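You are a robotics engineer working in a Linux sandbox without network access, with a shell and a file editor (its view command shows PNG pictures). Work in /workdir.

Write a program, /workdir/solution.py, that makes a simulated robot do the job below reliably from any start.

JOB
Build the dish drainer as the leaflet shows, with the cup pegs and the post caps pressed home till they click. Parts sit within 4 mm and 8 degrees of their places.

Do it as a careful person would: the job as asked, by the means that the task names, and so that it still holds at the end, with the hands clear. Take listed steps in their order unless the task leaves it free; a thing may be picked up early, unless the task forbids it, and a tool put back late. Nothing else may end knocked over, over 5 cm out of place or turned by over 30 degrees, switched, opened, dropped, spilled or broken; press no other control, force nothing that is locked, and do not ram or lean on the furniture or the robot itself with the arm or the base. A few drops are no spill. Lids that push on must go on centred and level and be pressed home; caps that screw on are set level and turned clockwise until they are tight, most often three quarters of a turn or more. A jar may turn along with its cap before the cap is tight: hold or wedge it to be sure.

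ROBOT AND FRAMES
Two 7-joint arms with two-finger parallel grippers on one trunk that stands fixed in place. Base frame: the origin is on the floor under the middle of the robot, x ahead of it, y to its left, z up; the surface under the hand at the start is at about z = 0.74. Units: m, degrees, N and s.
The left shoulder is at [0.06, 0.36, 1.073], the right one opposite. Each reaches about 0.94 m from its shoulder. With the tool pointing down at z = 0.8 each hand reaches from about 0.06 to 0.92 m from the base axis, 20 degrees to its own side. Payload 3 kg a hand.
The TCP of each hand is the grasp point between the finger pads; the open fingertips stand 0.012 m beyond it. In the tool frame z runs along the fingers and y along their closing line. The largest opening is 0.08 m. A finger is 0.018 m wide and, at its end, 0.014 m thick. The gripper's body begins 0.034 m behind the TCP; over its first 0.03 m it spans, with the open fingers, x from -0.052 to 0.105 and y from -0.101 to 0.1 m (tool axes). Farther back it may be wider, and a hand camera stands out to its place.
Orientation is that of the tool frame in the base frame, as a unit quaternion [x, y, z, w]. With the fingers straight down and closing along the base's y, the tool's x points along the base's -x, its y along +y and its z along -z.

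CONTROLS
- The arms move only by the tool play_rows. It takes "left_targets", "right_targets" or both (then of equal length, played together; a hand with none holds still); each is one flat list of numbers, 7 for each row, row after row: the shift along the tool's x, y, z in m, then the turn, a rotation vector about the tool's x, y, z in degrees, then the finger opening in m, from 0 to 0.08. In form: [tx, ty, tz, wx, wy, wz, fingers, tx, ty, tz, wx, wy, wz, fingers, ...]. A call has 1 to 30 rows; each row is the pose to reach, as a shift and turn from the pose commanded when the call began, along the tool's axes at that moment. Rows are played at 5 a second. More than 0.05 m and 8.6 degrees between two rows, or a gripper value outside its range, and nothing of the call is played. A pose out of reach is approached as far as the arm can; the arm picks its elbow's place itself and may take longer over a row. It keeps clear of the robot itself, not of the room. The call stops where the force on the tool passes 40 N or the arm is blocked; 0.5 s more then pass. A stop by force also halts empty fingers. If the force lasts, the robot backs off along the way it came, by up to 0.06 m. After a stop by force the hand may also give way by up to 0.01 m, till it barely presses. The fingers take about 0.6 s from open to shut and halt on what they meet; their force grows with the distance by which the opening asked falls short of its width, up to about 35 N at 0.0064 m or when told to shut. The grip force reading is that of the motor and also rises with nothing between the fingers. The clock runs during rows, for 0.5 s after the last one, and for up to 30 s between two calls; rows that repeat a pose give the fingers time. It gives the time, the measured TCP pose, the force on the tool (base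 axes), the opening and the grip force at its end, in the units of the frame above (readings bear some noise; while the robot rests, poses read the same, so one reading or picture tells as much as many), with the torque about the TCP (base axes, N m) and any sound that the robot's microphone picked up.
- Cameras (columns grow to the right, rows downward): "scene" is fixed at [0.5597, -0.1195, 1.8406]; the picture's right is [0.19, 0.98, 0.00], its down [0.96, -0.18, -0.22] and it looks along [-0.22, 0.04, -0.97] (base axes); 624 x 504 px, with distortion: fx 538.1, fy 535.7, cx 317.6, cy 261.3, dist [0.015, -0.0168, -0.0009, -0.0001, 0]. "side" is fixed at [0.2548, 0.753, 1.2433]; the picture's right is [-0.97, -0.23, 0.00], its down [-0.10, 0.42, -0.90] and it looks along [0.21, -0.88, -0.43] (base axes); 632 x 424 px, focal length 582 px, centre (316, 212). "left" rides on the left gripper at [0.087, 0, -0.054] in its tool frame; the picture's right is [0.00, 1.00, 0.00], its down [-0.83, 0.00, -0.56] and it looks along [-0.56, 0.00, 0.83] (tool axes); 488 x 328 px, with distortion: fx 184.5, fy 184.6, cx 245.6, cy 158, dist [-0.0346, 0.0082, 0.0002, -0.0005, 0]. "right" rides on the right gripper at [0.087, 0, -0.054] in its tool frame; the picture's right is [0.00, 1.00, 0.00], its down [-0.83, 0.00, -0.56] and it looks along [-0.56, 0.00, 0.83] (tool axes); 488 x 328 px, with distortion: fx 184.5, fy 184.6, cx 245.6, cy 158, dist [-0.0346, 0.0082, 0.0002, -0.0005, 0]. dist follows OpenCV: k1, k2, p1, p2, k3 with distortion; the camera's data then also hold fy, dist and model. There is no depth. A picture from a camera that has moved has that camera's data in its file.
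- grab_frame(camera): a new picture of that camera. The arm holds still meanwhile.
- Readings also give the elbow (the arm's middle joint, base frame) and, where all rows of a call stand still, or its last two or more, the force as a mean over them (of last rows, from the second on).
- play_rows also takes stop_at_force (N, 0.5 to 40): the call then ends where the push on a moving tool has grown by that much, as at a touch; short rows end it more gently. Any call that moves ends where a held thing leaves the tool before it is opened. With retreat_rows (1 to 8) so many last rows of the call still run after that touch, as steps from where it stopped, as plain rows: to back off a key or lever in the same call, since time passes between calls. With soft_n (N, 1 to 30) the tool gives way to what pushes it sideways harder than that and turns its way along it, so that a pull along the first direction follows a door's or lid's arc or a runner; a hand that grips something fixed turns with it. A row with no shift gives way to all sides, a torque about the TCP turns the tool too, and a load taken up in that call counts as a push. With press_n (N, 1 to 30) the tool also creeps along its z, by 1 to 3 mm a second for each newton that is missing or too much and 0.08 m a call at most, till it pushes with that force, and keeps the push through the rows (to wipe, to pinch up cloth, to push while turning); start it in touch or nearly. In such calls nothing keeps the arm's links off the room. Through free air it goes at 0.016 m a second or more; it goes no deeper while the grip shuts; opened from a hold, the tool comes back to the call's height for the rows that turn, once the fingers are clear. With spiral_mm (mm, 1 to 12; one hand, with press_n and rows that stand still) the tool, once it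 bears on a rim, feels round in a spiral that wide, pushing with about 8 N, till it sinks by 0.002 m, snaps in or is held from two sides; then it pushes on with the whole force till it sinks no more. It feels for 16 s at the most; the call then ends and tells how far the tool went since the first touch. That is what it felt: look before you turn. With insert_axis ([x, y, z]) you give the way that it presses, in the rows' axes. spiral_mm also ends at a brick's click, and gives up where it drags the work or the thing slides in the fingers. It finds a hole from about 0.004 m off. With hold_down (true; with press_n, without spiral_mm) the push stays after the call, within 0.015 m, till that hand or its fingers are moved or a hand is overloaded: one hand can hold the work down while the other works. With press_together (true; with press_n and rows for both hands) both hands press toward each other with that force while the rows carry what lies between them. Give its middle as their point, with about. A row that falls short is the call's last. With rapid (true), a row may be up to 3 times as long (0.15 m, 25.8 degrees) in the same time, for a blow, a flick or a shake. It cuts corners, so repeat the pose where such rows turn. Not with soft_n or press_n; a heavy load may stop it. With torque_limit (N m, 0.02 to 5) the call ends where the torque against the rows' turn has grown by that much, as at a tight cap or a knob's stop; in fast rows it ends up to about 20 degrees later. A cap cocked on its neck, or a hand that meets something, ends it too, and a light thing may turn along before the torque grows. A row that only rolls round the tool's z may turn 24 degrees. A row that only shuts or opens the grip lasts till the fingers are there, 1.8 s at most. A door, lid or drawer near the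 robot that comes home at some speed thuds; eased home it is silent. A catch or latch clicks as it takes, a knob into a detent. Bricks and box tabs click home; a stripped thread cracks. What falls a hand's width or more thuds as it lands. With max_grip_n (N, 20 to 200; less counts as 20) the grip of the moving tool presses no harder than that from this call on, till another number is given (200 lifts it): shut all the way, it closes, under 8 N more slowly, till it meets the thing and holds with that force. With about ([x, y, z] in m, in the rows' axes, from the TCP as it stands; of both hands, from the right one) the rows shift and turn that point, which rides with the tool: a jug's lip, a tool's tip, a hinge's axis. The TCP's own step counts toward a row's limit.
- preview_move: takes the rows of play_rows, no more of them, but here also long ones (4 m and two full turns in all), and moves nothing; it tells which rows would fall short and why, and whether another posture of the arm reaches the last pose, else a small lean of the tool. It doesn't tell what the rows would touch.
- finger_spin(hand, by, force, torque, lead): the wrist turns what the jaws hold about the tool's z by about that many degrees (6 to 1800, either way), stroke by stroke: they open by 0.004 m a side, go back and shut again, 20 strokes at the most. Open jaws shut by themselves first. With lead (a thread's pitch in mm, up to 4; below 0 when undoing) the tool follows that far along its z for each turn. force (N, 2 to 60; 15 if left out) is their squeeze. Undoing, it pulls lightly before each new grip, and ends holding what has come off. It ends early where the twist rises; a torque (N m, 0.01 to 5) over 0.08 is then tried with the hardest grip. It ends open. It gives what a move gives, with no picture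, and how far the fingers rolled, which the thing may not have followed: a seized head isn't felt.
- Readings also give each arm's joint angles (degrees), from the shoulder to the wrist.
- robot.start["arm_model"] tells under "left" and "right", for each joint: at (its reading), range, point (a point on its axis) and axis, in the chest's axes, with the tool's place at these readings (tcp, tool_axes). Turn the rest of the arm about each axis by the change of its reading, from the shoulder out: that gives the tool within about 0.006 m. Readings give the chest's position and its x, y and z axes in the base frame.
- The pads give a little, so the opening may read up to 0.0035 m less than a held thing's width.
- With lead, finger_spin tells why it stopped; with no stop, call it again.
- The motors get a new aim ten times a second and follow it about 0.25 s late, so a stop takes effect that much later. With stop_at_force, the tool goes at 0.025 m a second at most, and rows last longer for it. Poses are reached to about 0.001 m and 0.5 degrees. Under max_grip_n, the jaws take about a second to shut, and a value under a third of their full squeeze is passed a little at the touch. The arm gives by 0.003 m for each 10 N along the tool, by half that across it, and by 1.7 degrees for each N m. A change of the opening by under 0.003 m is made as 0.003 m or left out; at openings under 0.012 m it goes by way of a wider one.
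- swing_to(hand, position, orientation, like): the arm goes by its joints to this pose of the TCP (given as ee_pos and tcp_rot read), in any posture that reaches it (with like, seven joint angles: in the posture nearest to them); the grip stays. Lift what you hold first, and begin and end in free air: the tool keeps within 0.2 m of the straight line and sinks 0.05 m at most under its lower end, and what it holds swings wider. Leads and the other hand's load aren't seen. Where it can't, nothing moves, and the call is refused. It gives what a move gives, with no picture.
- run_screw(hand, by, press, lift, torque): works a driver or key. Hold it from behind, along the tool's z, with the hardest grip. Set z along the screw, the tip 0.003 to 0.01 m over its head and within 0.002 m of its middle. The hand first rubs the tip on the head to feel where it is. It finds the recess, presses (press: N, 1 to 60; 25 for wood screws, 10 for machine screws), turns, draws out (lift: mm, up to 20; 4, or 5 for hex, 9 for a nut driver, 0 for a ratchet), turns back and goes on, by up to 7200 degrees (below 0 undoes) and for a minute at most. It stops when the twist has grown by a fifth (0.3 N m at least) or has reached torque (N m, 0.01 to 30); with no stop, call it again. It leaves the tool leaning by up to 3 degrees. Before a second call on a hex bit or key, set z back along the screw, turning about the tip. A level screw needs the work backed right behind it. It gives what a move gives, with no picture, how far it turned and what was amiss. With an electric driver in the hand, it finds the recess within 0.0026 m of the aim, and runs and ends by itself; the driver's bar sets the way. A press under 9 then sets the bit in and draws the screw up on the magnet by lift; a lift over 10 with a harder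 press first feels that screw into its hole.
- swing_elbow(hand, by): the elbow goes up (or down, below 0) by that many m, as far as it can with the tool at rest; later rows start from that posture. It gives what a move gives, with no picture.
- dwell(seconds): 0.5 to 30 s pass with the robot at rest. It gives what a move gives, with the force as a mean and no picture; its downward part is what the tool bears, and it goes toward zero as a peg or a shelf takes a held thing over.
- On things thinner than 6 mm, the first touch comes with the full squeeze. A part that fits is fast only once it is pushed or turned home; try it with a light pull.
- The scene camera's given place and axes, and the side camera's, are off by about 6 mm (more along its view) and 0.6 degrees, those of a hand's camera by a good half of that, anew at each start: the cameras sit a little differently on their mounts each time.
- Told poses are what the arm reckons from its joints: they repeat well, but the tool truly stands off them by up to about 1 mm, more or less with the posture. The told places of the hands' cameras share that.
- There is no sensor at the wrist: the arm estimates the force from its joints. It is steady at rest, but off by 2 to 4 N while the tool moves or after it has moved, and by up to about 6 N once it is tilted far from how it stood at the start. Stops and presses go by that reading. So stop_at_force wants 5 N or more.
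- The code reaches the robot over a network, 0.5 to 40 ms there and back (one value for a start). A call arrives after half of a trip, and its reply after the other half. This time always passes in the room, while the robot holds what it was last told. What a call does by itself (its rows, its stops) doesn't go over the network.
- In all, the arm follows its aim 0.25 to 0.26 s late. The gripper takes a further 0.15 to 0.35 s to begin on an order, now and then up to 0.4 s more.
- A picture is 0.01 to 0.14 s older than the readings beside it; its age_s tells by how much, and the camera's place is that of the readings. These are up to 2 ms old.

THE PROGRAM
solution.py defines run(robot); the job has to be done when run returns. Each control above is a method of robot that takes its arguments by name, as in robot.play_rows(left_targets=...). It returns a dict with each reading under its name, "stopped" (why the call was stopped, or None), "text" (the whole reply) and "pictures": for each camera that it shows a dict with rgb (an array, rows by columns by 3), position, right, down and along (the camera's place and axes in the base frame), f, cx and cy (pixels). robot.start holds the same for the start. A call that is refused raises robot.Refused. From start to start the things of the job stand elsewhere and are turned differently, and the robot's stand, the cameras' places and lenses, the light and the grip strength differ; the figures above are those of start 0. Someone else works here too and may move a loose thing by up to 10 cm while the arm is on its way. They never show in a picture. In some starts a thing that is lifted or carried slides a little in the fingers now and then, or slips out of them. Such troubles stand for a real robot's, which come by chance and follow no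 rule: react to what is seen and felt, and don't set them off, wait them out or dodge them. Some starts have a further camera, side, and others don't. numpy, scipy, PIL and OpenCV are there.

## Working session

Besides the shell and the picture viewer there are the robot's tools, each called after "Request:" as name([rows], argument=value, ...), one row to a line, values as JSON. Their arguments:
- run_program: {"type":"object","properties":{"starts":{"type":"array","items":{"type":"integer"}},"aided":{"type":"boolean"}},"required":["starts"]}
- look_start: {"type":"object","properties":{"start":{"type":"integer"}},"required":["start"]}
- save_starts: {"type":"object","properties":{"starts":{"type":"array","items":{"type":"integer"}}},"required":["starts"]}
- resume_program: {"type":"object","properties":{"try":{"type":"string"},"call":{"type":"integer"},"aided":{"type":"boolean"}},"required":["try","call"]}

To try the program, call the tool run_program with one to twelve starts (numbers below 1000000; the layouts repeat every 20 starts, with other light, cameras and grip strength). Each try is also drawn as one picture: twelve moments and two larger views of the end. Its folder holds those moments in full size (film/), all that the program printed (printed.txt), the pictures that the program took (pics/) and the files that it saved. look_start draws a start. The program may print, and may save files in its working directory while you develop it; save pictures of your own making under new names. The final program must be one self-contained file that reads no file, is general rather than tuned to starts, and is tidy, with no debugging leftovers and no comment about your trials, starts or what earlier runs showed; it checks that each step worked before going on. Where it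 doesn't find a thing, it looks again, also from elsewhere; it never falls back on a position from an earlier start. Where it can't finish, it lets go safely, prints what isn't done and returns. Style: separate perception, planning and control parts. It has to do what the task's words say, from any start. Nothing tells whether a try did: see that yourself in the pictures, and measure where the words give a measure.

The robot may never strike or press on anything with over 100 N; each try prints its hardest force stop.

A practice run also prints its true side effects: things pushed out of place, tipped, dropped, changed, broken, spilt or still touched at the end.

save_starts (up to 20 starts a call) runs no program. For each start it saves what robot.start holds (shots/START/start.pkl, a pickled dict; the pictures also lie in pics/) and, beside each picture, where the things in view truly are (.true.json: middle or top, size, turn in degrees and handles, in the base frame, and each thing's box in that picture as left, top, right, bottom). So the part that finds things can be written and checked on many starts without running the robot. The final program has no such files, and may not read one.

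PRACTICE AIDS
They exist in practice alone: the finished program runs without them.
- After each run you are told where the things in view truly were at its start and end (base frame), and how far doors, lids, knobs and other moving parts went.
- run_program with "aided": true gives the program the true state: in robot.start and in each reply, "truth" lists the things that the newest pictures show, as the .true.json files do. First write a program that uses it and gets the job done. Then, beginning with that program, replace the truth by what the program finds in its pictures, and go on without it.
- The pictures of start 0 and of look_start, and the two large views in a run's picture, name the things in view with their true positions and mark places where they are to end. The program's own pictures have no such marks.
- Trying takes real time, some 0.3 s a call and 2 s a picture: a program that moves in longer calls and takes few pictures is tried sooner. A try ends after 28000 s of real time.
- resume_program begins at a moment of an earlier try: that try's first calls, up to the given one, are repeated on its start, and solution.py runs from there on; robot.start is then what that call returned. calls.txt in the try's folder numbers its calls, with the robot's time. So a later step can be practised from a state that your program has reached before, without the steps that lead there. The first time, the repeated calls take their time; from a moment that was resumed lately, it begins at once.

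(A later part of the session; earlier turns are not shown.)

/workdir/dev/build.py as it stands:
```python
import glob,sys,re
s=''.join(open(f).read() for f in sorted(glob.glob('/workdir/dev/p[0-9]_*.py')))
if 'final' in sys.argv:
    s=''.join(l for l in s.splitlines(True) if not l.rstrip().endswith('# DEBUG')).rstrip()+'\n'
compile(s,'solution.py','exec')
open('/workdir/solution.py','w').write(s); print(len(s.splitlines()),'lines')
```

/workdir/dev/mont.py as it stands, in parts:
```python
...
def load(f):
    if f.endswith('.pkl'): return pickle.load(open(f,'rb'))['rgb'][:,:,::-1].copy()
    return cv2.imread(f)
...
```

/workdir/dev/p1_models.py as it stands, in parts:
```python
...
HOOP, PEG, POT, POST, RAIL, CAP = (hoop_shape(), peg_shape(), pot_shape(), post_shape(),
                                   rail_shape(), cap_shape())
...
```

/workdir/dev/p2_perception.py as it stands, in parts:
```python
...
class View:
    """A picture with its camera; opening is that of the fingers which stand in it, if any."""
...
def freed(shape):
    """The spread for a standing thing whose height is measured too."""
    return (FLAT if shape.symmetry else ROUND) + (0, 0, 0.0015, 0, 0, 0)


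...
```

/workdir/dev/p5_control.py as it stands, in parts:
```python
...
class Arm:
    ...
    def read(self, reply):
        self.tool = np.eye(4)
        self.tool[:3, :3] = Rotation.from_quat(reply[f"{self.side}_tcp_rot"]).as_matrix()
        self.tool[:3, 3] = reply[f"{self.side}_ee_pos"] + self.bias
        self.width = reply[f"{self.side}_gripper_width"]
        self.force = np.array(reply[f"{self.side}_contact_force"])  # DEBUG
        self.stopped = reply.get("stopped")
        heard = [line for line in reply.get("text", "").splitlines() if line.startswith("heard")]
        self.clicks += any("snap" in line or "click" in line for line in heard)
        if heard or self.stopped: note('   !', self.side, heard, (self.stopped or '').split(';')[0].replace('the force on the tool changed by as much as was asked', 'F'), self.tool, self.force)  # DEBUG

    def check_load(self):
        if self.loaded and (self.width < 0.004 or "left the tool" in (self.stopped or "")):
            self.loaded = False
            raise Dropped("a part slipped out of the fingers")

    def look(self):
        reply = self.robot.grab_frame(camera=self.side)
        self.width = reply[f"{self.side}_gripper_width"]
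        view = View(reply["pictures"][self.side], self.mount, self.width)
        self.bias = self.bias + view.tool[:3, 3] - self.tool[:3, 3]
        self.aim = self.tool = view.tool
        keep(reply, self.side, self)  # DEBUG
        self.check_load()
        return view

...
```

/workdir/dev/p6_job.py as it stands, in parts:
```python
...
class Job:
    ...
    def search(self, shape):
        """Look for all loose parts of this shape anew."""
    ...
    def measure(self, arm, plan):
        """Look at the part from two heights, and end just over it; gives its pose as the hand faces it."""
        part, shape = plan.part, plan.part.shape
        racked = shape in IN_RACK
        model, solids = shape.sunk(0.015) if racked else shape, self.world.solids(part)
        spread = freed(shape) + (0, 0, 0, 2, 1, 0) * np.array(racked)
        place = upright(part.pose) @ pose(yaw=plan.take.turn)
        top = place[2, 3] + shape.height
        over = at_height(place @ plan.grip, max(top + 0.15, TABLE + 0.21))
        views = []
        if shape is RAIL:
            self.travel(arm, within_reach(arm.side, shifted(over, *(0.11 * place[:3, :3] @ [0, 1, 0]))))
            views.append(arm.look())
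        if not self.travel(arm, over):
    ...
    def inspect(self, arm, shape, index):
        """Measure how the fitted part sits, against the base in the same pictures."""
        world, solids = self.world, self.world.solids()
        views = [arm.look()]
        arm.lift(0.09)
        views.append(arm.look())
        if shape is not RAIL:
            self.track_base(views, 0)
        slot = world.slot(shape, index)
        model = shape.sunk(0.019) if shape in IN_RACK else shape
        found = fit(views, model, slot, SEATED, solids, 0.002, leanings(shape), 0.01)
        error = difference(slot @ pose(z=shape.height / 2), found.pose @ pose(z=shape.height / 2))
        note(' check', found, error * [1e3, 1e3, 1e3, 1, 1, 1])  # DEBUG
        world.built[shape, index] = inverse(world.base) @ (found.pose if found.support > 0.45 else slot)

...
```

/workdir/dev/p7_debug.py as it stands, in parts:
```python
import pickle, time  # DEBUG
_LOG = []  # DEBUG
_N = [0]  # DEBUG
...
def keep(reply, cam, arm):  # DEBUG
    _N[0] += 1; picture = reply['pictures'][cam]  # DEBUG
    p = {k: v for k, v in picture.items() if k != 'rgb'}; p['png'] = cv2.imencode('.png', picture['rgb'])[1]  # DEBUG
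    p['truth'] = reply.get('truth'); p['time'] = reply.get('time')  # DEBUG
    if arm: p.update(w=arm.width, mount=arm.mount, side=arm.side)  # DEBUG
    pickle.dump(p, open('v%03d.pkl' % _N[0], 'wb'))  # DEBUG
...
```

```bash
cd /workdir; python3 - <<'E'
import re
p='dev/p5_control.py'; s=open(p).read()
s=s.replace('''        self.width = reply[f"{self.side}_gripper_width"]
        view = View(''','''        view = View(''')
s=s.replace('''        keep(reply, self.side, self)  # DEBUG
        self.check_load()
''','''        keep(reply, self.side, self)  # DEBUG
''')
s=s.replace('''        self.stopped = reply.get("stopped")
''','''        self.stopped = reply.get("stopped")
        _LAST.update(time=reply.get("time"))  # DEBUG
''')
open(p,'w').write(s)
p='dev/p7_debug.py'; s=open(p).read()
s=s.replace("_LOG = []  # DEBUG","_LAST = {}  # DEBUG")
s=s.replace("p['time'] = reply.get('time')","p['time'] = _LAST.get('time')")
open(p,'w').write(s)
E
python3 dev/build.py; cat dev/lib.py dev/brief.py dev/sv.py; ls runs; cat truth.py
```

```text
1530 lines
import pickle,glob,sys,time
exec(''.join(open(f).read() for f in sorted(glob.glob('/workdir/dev/p[0-9]_*.py'))))
_OFFLINE=True
from mont import mont
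np.set_printoptions(precision=4,suppress=True,linewidth=200)
SH={s.name:s for s in ORDER}
def ld(f):
    p=pickle.load(open(f,'rb'))
    if isinstance(p,dict) and 'png' in p: p['rgb']=cv2.imdecode(p['png'],1)
    return p
def lv(f,mount=None):
    p=ld(f); return View(p,p.get('mount',np.eye(4)) if mount is None else mount,p.get('w'))
def lw(f):
    d=ld(f); w=World(d['base']); w.racks=[Thing(RACK,p) for p in d['racks']]; w.loose=[Thing(SH[n],p) for n,p in d['loose']]
    w.built={(SH[n],i):ON_BASE[SH[n]][i] for n,i in d["built"]}; w.table=d['table']; w.clutter=d['clutter']; return w
def draw(view,items,sc=2,solids=(),crop=None):
    im=cv2.resize(np.clip(view.rgb,0,255).astype(np.uint8)[:,:,::-1],None,fx=sc,fy=sc,interpolation=cv2.INTER_CUBIC)
    cov=view.cover(solids)
    for sh,pl in items:
        e,px,n=view.visible_edges(sh,pl,cov)
        if len(px)==0: continue
        off,cl=trace(view,px,n,e.cue,1.25)
        for p,o,c in zip(px,off,cl):
            q=(p+.5)*sc-.5
            cv2.circle(im,(int(round(q[0]*8)),int(round(q[1]*8))),8 if sc>2 else 4,(0,255,0) if c and abs(o)<.8 else (0,0,255),-1,cv2.LINE_AA,3)
    if crop: im=im[crop[2]*sc:crop[3]*sc,crop[0]*sc:crop[1]*sc]
    return im
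def xy(T): return '(%.4f %.4f %.4f %.1f)'%(*T[:3,3],heading(T))
import sys,re
for d in sys.argv[1:]:
    print('==',d)
    out=[]
    for l in open(d+'/log.txt'):
        t=l.split()
        if t[1] in('INSTALL','ASIDE'): out.append('\n%s %s %s%s %s'%(t[0],t[1][0],t[3],t[4][0],t[5][0] if t[1][0]=='I' else ''))
        elif t[1]=='hold':
            v=[float(x) for x in re.search(r'\[(.*)\]',l).group(1).split()]
            big=max(abs(v[0]),abs(v[1]))>1.2 or abs(v[2])>2.5 or max(map(abs,v[3:]))>.8 or float(t[-1])<.5
            if big: out.append('<%s w%s %s %s>'%(t[2],t[3],' '.join('%.1f'%x for x in v),t[-1]))
        elif t[1]=='seated': out.append('s%s,%s'%(t[2],t[3]))
        elif t[1] in('SPIRAL','LOST'): out.append(t[1])
        elif t[1]=='short': out.append('short')
        elif t[1]=='!' and ('thud' in l or 'limit' in l or 'left the' in l or 'slip' in l or 'leav' in l): out.append('!'+l[10:130].strip())
        elif t[1]=='check':
            v=[float(x) for x in re.search(r'\[(.*)\]',l).group(1).split()]; s=float(l.split('|')[1].split(',')[0])
            if s<.65 or max(map(abs,v))>2: out.append('check%.2f %s'%(s,v))
    txt=' '.join(out).split('\n')
    print('\n'.join(l for l in txt if len(l.split())>5 or (l and abs(float((re.search(r' s(-?[\d.]+),',l) or [0,9])[1]))>2)))
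import sys,pickle,cv2,numpy as np
# usage: sv.py run n n n run n n ...  -> montage of views
ims=[];d=None;sc=1;cols=3;crop=None
for a in sys.argv[1:]:
    if a.startswith('sc='): sc=float(a[3:]); continue
    if a.startswith('cols='): cols=int(a[5:]); continue
    if a.startswith('crop='): crop=list(map(int,a[5:].split(','))); continue
    if not a.isdigit(): d=a; continue
    p=pickle.load(open(f'/workdir/runs/{d}/v{int(a):03d}.pkl','rb')); im=cv2.imdecode(p['png'],1)[:,:,::-1]
    im=cv2.resize(im,(488,328)) if im.shape[1]!=488 else im
    if crop: im=im[crop[2]:crop[3],crop[0]:crop[1]]
    im=cv2.resize(im,None,fx=sc,fy=sc,interpolation=cv2.INTER_CUBIC).copy()
    cv2.putText(im,f'{d} {a}',(3,12),0,.45,(0,255,255),1); ims.append(im)
while len(ims)%cols: ims.append(ims[0]*0)
cv2.imwrite('/workdir/pics/a.png',np.vstack([np.hstack(ims[i:i+cols]) for i in range(0,len(ims),cols)]))
002_start1
003_start0
004_start0
005_start0
006_start0
006_start1
006_start2
006_start3
006_start4
006_start5
006_start6
006_start7
006_start8
006_start9
007_start0
008_start1
008_start2
008_start3
008_start4
008_start5
008_start6
009_start3
009_start4
009_start5
009_start6
import json,glob,pickle,numpy as np
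def things(i):
    out=[]
    for f in glob.glob(f'/workdir/shots/{i}/pics/*.true.json'):
        for t in json.load(open(f))['things']:
            if not any(o['name']==t['name'] and o['centre']==t['centre'] for o in out): out.append(t)
    return out
if __name__=='__main__':
  for i in range(20):
    s=pickle.load(open(f'shots/{i}/start.pkl','rb'))
    print('==',i,list(s['pictures']),'L',s['left_ee_pos'],'R',s['right_ee_pos'],'cam',s['pictures']['scene']['position'],s['pictures']['scene']['f'],s['chest position'])
    T=things(i)
    for n in sorted(set(t['name'] for t in T)):
        print('  ',n,' '.join(f"({t['centre'][0]:.3f},{t['centre'][1]:.3f},{t['yaw']:.0f})" for t in sorted(T,key=lambda t:t['centre'][1]) if t['name']==n), [t['foot_top_z'] for t in T if t['name']==n][0])
```

Request:
run_program(starts=[0], aided=true)

```text
start 0: the program ran to its end; ended at 164 s after 81 calls; force stops 0; side effects: none; picture: runs/010_start0/film.png
truly, at the start (base frame, m): drainer base middle [0.497, -0.105, 0.755], turned -91.0 degrees; plate hoop middle [0.516, -0.351, 0.791], turned -90.0 degrees; corner post middle [0.536, 0.269, 0.809], turned -90.0 degrees; plate hoop middle [0.516, -0.397, 0.791], turned -90.0 degrees; corner post middle [0.536, 0.223, 0.809], turned -90.0 degrees; plate hoop middle [0.516, -0.443, 0.791], turned -90.0 degrees; corner post middle [0.536, 0.177, 0.809], turned -90.0 degrees; plate hoop middle [0.516, -0.489, 0.791], turned -90.0 degrees; corner post middle [0.536, 0.131, 0.809], turned -90.0 degrees; cutlery pot middle [0.367, -0.387, 0.79], turned -129.0 degrees; side rail middle [0.293, -0.209, 0.747], turned -87.0 degrees; cutlery pot middle [0.418, -0.504, 0.79], turned 91.0 degrees; side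 rail middle [0.338, -0.111, 0.747], turned -91.0 degrees; cup peg middle [0.466, 0.269, 0.792], turned -90.0 degrees; post cap middle [0.371, 0.18, 0.749], turned -102.0 degrees; cup peg middle [0.466, 0.223, 0.792], turned -90.0 degrees
truly, at the end (base frame, m): drainer base middle [0.497, -0.105, 0.755], turned -91.0 degrees; plate hoop middle [0.5, 0.035, 0.797], turned -91.0 degrees; corner post middle [0.536, 0.269, 0.809], turned -90.0 degrees; plate hoop middle [0.5, 0.0, 0.797], turned -91.0 degrees; corner post middle [0.536, 0.223, 0.809], turned -90.0 degrees; plate hoop middle [0.516, -0.443, 0.791], turned -90.0 degrees; corner post middle [0.536, 0.177, 0.809], turned -90.0 degrees; plate hoop middle [0.516, -0.489, 0.791], turned -90.0 degrees; corner post middle [0.536, 0.131, 0.809], turned -90.0 degrees; cutlery pot middle [0.367, -0.387, 0.79], turned -129.0 degrees; side rail middle [0.293, -0.209, 0.747], turned -87.0 degrees; cutlery pot middle [0.418, -0.504, 0.79], turned 91.0 degrees; side rail middle [0.338, -0.111, 0.747], turned -91.0 degrees; cup peg middle [0.466, 0.269, 0.792], turned -90.0 degrees; post cap middle [0.371, 0.18, 0.749], turned -102.0 degrees; cup peg middle [0.466, 0.223, 0.792], turned -90.0 degrees
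Not done: no plate hoop can be reached
```

```bash
cd /workdir; cat runs/010_start0/log.txt | cut -c1-200; python3 - <<'E'
import pickle
p=pickle.load(open('runs/010_start0/v020.pkl','rb')); print(p['truth'] and p['truth'][:2], p['time'])
E
```

```text
006 calibrated left [0.0013 0.0014 0.0009 0.0094 0.0555 0.03] (0.4972 -0.1053 0.7416 -1.2)
013 calibrated right [0 0 0 -0.47 0.24 0.02] (0.4960 -0.1046 0.7406 -1.2)
015 rack (0.5145 -0.4199 0.7400 -179.8)|0.90,1521 [0.54 0.53 0.89 0.9 0.42 0.37 0.45 0.44 0.44 0.4 0.31 0.3]
015 rack (0.5006 0.1996 0.7400 0.0)|0.81,1750 [0.81 0.53 0.48 0.47 0.37 0.36 0.33 0.35 0.57 0.36 0.25 0.27]
015 cutlery pot (0.4166 -0.5044 0.7400 -0.0)|0.91,331
015 cutlery pot (0.3658 -0.3872 0.7400 0.0)|0.88,328
015 side rail (0.2912 -0.2090 0.7400 2.8)|0.84,437
015 side rail (0.3368 -0.1108 0.7400 -0.7)|0.79,333
015 post cap (0.4187 0.1872 0.7400 0.0)|0.92,138
015 post cap (0.3856 0.1252 0.7400 0.0)|0.91,138
015 post cap (0.2948 0.1308 0.7400 -0.0)|0.91,138
015 post cap (0.3699 0.1797 0.7400 -0.0)|0.86,138
015 INSTALL plate hoop 0 right 4.0 (0.5143 -0.3509 0.7440 -179.8) lean -10 [0.6 t180 o27] [2.3 t0 o27]
016  high (0.5136 -0.3519 0.7444 -0.2)|0.97,118 [-0.6 0.73]
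017  low (0.5141 -0.3518 0.7444 -0.3)|0.93,118 (0.5132 -0.3512 0.7451 -0.0)|0.97,236 [-0.18 0.79]
017  grip 0.0119 [0 -0.9 1.8]
019    hold 0.0119 [0.01 0.18 0.01 -0.28 0 -0] 0.57
019  base (0.4959 -0.1051 0.7404 -1.2)|0.97,930
020    hold 0.0119 [0.01 0.24 -0.01 -0.21 -0 -0] 0.65
020  base (0.4960 -0.1049 0.7404 -1.3)|0.97,1711
020    ! right [] stopped in row 20 (right hand): F (0.4995 0.0359 0.8362 178.7) [0.4 -0.8 -1.4]
020    push 0.8246 (0.4995 0.0359 0.8362 178.7) [0.4 -0.8 -1.4]
020  seated -0.3 0 [0.1 1.15]
021    hold 0.0119 [-0 -0.09 -0.01 -1.04 -0 0] 0.59
021  error [0.79 0.1 -0.38 -0.35 -0.48 -0.02]
023  base (0.4964 -0.1045 0.7409 -1.2)|0.90,1929
023  check (0.5003 0.0356 0.7515 -1.2)|0.95,232 [0.7 -0.02 0.53 0.19 -0.39 -0.03]
023 INSTALL plate hoop 1 right 2.7 (0.5145 -0.3969 0.7440 -179.8) lean 0 [0.0 t180 o27] [2.6 t0 o20]
024  high (0.5139 -0.3966 0.7442 0.3)|0.97,119 [-0.04 0.59]
025  low (0.5149 -0.3969 0.7442 -0.1)|0.95,117 (0.5120 -0.3965 0.7463 0.1)|0.95,238 [0.12 1.37]
025  grip 0.0117 [-1.3 0 2.4]
027    hold 0.0117 [0.01 0.1 0.01 -0.36 0 0] 0.57
027  base (0.4962 -0.1048 0.7403 -1.2)|0.95,1151
028    hold 0.0117 [0.03 0.23 0.01 -0.47 -0 0] 0.62
028  base (0.4963 -0.1048 0.7405 -1.2)|0.95,2167
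028    ! right [] stopped in row 19 (right hand): F (0.4976 0.0014 0.8354 178.8) [-0.1 0.9 0.4]
028    push 0.822 (0.4976 0.0014 0.8354 178.8) [-0.1 0.9 0.4]
028  seated 1.4 0 [-0.49 0.44]
029    hold 0.0117 [0.02 0.14 0.01 -0.93 -0 0] 0.58
029  error [-0.26 0.02 1.63 -0.13 -0.26 0.15]
031  base (0.4963 -0.1047 0.7403 -1.2)|0.90,2339
031  check (0.4986 0.0011 0.7508 -1.4)|0.92,229 [0.23 -1.45 0.47 1.59 0.23 -0.15]
031 TROUBLE Trouble no plate hoop can be reached
032 TROUBLE Trouble no plate hoop can be reached
033 TROUBLE Trouble no plate hoop can be reached
033 TROUBLE Trouble no plate hoop can be reached
033 TROUBLE Trouble no plate hoop can be reached
033 TROUBLE Trouble no plate hoop can be reached
033 TROUBLE Trouble no plate hoop can be reached
[{'name': 'drainer base', 'centre': [0.497, -0.105, 0.755], 'size': [0.364, 0.2, 0.03], 'yaw': -91.0, 'tilt': 0, 'foot_top_z': [0.74, 0.77]}, {'name': 'plate hoop', 'centre': [0.502, 0.035, 0.835], 'size': [0.013, 0.091, 0.094], 'yaw': -91.0, 'tilt': 1, 'foot_top_z': [0.787, 0.884]}] 104.5
```

```bash
cd /workdir; python3 - <<'E'
p='dev/p6_job.py'; s=open(p).read()
s=s.replace("(0, 0, 0, 2, 1, 0) * np.array(racked)","(0, 0, 0, 2, 0.3, 0) * np.array(racked)")
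s=s.replace("(found.pose if found.support > 0.45 else slot)","(found.pose if found.support > 0.45 and shape is POST else slot)")
open(p,'w').write(s)
p='dev/p2_perception.py'; s=open(p).read()
s=s.replace("(0, 0, 0.0015, 0, 0, 0)","(0, 0, 0.001, 0, 0, 0)")
open(p,'w').write(s)
E
python3 dev/build.py
cat > dev/brief.py <<'E'
import sys,re,glob
def vec(l,k=0): return [float(x) for x in re.findall(r'\[([^\[\]]*)\]',l)[k].split()]
args=[a for a in sys.argv[1:] if a!='all']
for d in [x for a in args for x in sorted(glob.glob('/workdir/runs/'+a+'*'))]:
    print('==',d.split('/')[-1], open(d+'/printed.txt').read().strip()[-300:] if glob.glob(d+'/printed.txt') else '')
    out=[['',False]]
    def add(s,bad=False): out[-1][0]+=' '+s; out[-1][1]|=bad
    for l in open(d+'/log.txt'):
        t=l.split()
        if t[1] in('INSTALL','ASIDE'): out.append(['%s %s %s%s %s'%(t[0],t[1][0],t[3],t[4] if t[1][0]=='I' else '',t[5][0]+(' c'+t[6] if t[1][0]=='I' else '')),t[1][0]=='A' or float(t[6])>6])
        elif t[1]=='hold':
            v=vec(l)
            big=max(abs(v[0]),abs(v[1]))>1.2 or abs(v[2])>2.5 or max(map(abs,v[3:]))>1.5 or float(t[-1])<.45
            if big: add('<%s w%s %s |%s>'%(t[0],t[2],' '.join('%.1f'%x for x in v),t[-1]),True)
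        elif t[1]=='seated': add('s%s,%s'%(t[2],t[3]),abs(float(t[2]))>2.6 or out[-1][0].count(' s')>1)
        elif t[1] in('high','low','base'):
            s=min(map(float,re.findall(r'\|([\d.]+),',l)))
            if s<.62: add('%s:%s%.2f'%(t[0],t[1],s),True)
        elif t[1]=='TROUBLE' or t[1].isupper(): add(l.strip()[:110],True)
        elif t[1]=='short': add('short',True)
        elif t[1]=='!' and not re.search(r"\[(\'heard: snap\')?\] (stopped in row \d+ \(\w+ hand\): F)? ?\(",l): add('!'+l[:3]+l[10:130].strip(),True)
        elif t[1]=='check':
            v=vec(l); s=float(l.split('|')[1].split(',')[0])
            if s<.6 or max(map(abs,v[:3]))>2: add('%s:check%.2f %s'%(t[0],s,v),True)
    print('\n'.join(s for s,b in out if b or 'all' in sys.argv))
E
```

```text
1530 lines
```

Request:
run_program(starts=[0,2], aided=true)

```text
start 0: the program ran to its end; ended at 824 s after 479 calls; force stops 0; side effects: none; picture: runs/011_start0/film.png
truly, at the start (base frame, m): drainer base middle [0.497, -0.105, 0.755], turned -91.0 degrees; plate hoop middle [0.516, -0.351, 0.791], turned -90.0 degrees; corner post middle [0.536, 0.269, 0.809], turned -90.0 degrees; plate hoop middle [0.516, -0.397, 0.791], turned -90.0 degrees; corner post middle [0.536, 0.223, 0.809], turned -90.0 degrees; plate hoop middle [0.516, -0.443, 0.791], turned -90.0 degrees; corner post middle [0.536, 0.177, 0.809], turned -90.0 degrees; plate hoop middle [0.516, -0.489, 0.791], turned -90.0 degrees; corner post middle [0.536, 0.131, 0.809], turned -90.0 degrees; cutlery pot middle [0.367, -0.387, 0.79], turned -129.0 degrees; side rail middle [0.293, -0.209, 0.747], turned -87.0 degrees; cutlery pot middle [0.418, -0.504, 0.79], turned 91.0 degrees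; side rail middle [0.338, -0.111, 0.747], turned -91.0 degrees; cup peg middle [0.466, 0.269, 0.792], turned -90.0 degrees; post cap middle [0.371, 0.18, 0.749], turned -102.0 degrees; cup peg middle [0.466, 0.223, 0.792], turned -90.0 degrees
truly, at the end (base frame, m): drainer base middle [0.497, -0.105, 0.755], turned -91.0 degrees; plate hoop middle [0.5, 0.035, 0.797], turned -91.0 degrees; corner post middle [0.419, 0.062, 0.816], turned -104.0 degrees; plate hoop middle [0.5, 0.001, 0.797], turned -91.0 degrees; corner post middle [0.583, 0.058, 0.816], turned -136.0 degrees; plate hoop middle [0.499, -0.033, 0.797], turned -91.0 degrees; corner post middle [0.412, -0.268, 0.816], turned -150.0 degrees; plate hoop middle [0.498, -0.067, 0.797], turned -91.0 degrees; corner post middle [0.576, -0.271, 0.816], turned -151.0 degrees; cutlery pot middle [0.528, -0.232, 0.8], turned -115.0 degrees; side rail middle [0.58, -0.106, 0.862], turned -91.0 degrees; cutlery pot middle [0.461, -0.23, 0.8], turned -150.0 degrees; side rail middle [0.415, -0.103, 0.862], turned -91.0 degrees; cup peg middle [0.536, -0.11, 0.799], turned -106.0 degrees; post cap middle [0.412, -0.268, 0.878], turned -168.0 degrees; cup peg middle [0.46, -0.108, 0.799], turned -106.0 degrees

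start 2: the program ran to its end; ended at 885 s after 521 calls; force stops 0; side effects: none; picture: runs/011_start2/film.png
truly, at the start (base frame, m): drainer base middle [0.5, -0.155, 0.755], turned -85.0 degrees; plate hoop middle [0.516, -0.401, 0.791], turned -90.0 degrees; corner post middle [0.536, 0.219, 0.809], turned -90.0 degrees; plate hoop middle [0.516, -0.447, 0.791], turned -90.0 degrees; corner post middle [0.536, 0.173, 0.809], turned -90.0 degrees; plate hoop middle [0.516, -0.493, 0.791], turned -90.0 degrees; corner post middle [0.536, 0.127, 0.809], turned -90.0 degrees; plate hoop middle [0.516, -0.539, 0.791], turned -90.0 degrees; corner post middle [0.536, 0.081, 0.809], turned -90.0 degrees; cutlery pot middle [0.379, -0.404, 0.79], turned 0.0 degrees; side rail middle [0.29, -0.201, 0.747], turned -95.0 degrees; cutlery pot middle [0.648, -0.465, 0.79], turned 160.0 degrees; side rail middle [0.355, -0.139, 0.747], turned -89.0 degrees; cup peg middle [0.466, 0.219, 0.792], turned -90.0 degrees; post cap middle [0.369, 0.093, 0.749], turned -127.0 degrees; cup peg middle [0.466, 0.173, 0.792], turned -90.0 degrees
truly, at the end (base frame, m): drainer base middle [0.499, -0.155, 0.755], turned -85.0 degrees; plate hoop middle [0.487, -0.013, 0.797], turned -85.0 degrees; corner post middle [0.404, 0.002, 0.816], turned -100.0 degrees; plate hoop middle [0.49, -0.05, 0.797], turned -85.0 degrees; corner post middle [0.567, 0.016, 0.816], turned -144.0 degrees; plate hoop middle [0.494, -0.083, 0.797], turned -85.0 degrees; corner post middle [0.431, -0.326, 0.816], turned -145.0 degrees; plate hoop middle [0.497, -0.117, 0.797], turned -85.0 degrees; corner post middle [0.595, -0.312, 0.816], turned -145.0 degrees; cutlery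 pot middle [0.544, -0.278, 0.8], turned 20.0 degrees; side rail middle [0.581, -0.148, 0.862], turned -85.0 degrees; cutlery pot middle [0.477, -0.284, 0.8], turned 152.0 degrees; side rail middle [0.417, -0.163, 0.862], turned -85.0 degrees; cup peg middle [0.538, -0.156, 0.799], turned -101.0 degrees; post cap middle [0.404, 0.002, 0.878], turned -147.0 degrees; cup peg middle [0.462, -0.163, 0.799], turned -85.0 degrees
```

```bash
cd /workdir; python3 dev/brief.py 011; grep -A14 "INSTALL side rail" runs/011_start0/log.txt | cut -c1-170 | head -40
```

```text
== 011_start0 
047 I peg0 l c1.4 !052eft [heard: snap] stopped in row 19 (left hand): F (0.5361 -0.1116 0.8323 163.8) [0.8 0.5 -0.6] s0.9,1
054 I peg1 l c1.4 !059eft [heard: snap] stopped in row 19 (left hand): F (0.4582 -0.1090 0.8338 163.7) [2.1 -1.4 -2.1] s1.2,1
061 I peg2 l c1.4 !066eft [heard: snap] stopped in row 19 (left hand): F (0.5347 -0.1691 0.8325 163.8) [0.4 0.4 -1.1] s1.6,1
068 I peg3 l c1.1 !073eft [heard: snap] stopped in row 19 (left hand): F (0.4589 -0.1677 0.8325 164.1) [1.3 0.4 0.2] s0.8,1
145 I cap0 r c0.8 !150ight [heard: snap] stopped in row 18 (right hand): F (0.5747 -0.2706 0.8842 -105.9) [-0.2 0.8 1.8] s0.6,1
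152 I cap1 l c0.6 !157eft [heard: snap] stopped in row 18 (left hand): F (0.4117 -0.2695 0.8830 103.8) [2 1.2 0.1] s-1.0,1
159 I cap2 l c1.8 161:low0.57 !164eft [heard: snap] stopped in row 18 (left hand): F (0.5831 0.0568 0.8851 103.8) [-0.6 0.7 0] s0.0,1
166 I cap3 l c2.9 !171eft [heard: snap] stopped in row 16 (left hand): F (0.4190 0.0619 0.8872 109.0) [0.6 1.2 -0.6] s0.8,1
== 011_start2 
015 A rail l
052 I peg0 l c1.4 !057eft [heard: snap] stopped in row 19 (left hand): F (0.5386 -0.1569 0.8326 169.7) [-0.8 -0.9 1.1] s2.3,1
059 I peg1 l c1.5 !064eft [heard: snap] stopped in row 19 (left hand): F (0.4633 -0.1635 0.8343 170.0) [0.5 0.4 2.8] s1.5,1
066 I peg2 r c1.5 !071ight [heard: snap] stopped in row 16 (right hand): F (0.5429 -0.2153 0.8318 -175.0) [1.3 2.5 0.8] s2.5,1
073 I peg3 r c1.0 !078ight [heard: snap] stopped in row 17 (right hand): F (0.4663 -0.2215 0.8327 -175.1) [0.6 2.9 2.3] s1.8,1
088 I pot1 r c0.4 090:low0.12 090 TROUBLE Lost
159 I cap0 r c0.8 !164ight [heard: snap] stopped in row 18 (right hand): F (0.5954 -0.3132 0.8839 110.4) [-0.4 0.9 1.8] s0.5,1
166 I cap1 r c0.9 !171ight [heard: snap] stopped in row 18 (right hand): F (0.4319 -0.3280 0.8817 110.1) [0.7 1.7 1.5] s-1.3,1
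173 I cap2 l c0.8 !178eft [heard: snap] stopped in row 18 (left hand): F (0.5692 0.0141 0.8844 110.0) [-2.7 -2.5 -0.3] s0.3,1
180 I cap3 l c1.0 !185eft [heard: snap] stopped in row 18 (left hand): F (0.4048 0.0016 0.8832 110.0) [-1.8 -2.6 1.4] s-0.4,1
123 INSTALL side rail 0 left 1.9 (0.2912 -0.2095 0.7400 2.9) lean 0 [1.0 t180 o29] [0.9 t180 o33]
125  base (0.4974 -0.1055 0.7411 -1.2)|0.84,607
127  high (0.2920 -0.2100 0.7408 -177.4)|1.00,259 [0 0]
128  low (0.2927 -0.2118 0.7408 -177.3)|1.00,145 (0.2925 -0.2096 0.7415 -177.4)|0.98,403 [0 0]
128  grip 0.0185 [1.1 0.6 -1.7]
130    hold 0.0185 [-0.09 -0 -0.2 -0.12 0 0.01] 1.0
131    hold 0.0185 [-0.09 -0 -0.26 -0.12 0 0.01] 1.0
131    ! left [] stopped in row 23 (left hand): F (0.5795 -0.1084 0.8713 88.5) [1.5 0.6 0.1]
131    push 0.8591 (0.5795 -0.1084 0.8713 88.5) [1.5 0.6 0.1]
131  seated 0.2 0 [0.01 -0.82]
132    hold 0.0185 [-0.11 -0 -0.33 -0.15 0 0.01] 1.0
132  error [0.1 0.77 0.02 -0.13 0.03 -0.31]
134  check (0.5795 -0.1081 0.8559 -1.5)|1.00,235 [-0.12 -1.11 -0.23 -0.04 -0.26 -0.18]
134 INSTALL side rail 1 left 2.0 (0.3369 -0.1112 0.7400 -0.7) lean 0 [1.2 t180 o33] [0.8 t180 o33]
136  base (0.4976 -0.1053 0.7413 -1.2)|0.84,542
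138  high (0.3380 -0.1127 0.7398 179.3)|1.00,260 [-0 0]
139  low (0.3382 -0.1169 0.7398 179.2)|1.00,146 (0.3382 -0.1118 0.7414 179.2)|1.00,403 [0 0]
139  grip 0.0185 [1.2 1.1 0]
141    hold 0.0185 [-0.11 0.03 0.24 0.46 0 -0] 0.75
142    hold 0.0185 [-0.13 0.03 -0.05 0.2 0 0] 0.81
142    ! left [] stopped in row 22 (left hand): F (0.4154 -0.1042 0.8716 88.7) [1 0.2 -0.9]
142    push 0.8594 (0.4154 -0.1042 0.8716 88.7) [1 0.2 -0.9]
142  seated 0.2 0 [0.06 -0.66]
143    hold 0.0185 [-0.13 -0 -0.47 -0.05 0 0] 0.95
143  error [-0.18 0.56 -0.3 -0.08 -0.2 -0.17]
145  check (0.4155 -0.1036 0.8563 -1.3)|0.98,250 [-0.06 -0.18 -0.01 -0.3 -0.9 -0.11]
145 INSTALL post cap 0 right 0.8 (0.2943 0.1302 0.7400 0.0) lean 0 [0.0 t20 o37] [0.8 t75 o37]
146  high (0.2943 0.1304 0.7408 20.0)|1.00,69 [0 0]
```

View /workdir/runs/011_start2/film.png

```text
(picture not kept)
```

```bash
cd /workdir; sed -i "s/(\\\\'heard: snap\\\\')?/(heard: snap)?/" dev/brief.py; grep -n "heard" dev/brief.py; python3 dev/brief.py 011
```

```text
21:        elif t[1]=='!' and not re.search(r"\[(heard: snap)?\] (stopped in row \d+ \(\w+ hand\): F)? ?\(",l): add('!'+l[:3]+l[10:130].strip(),True)
== 011_start0 
159 I cap2 l c1.8 161:low0.57 s0.0,1
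== 011_start2 
015 A rail l
088 I pot1 r c0.4 090:low0.12 090 TROUBLE Lost
```

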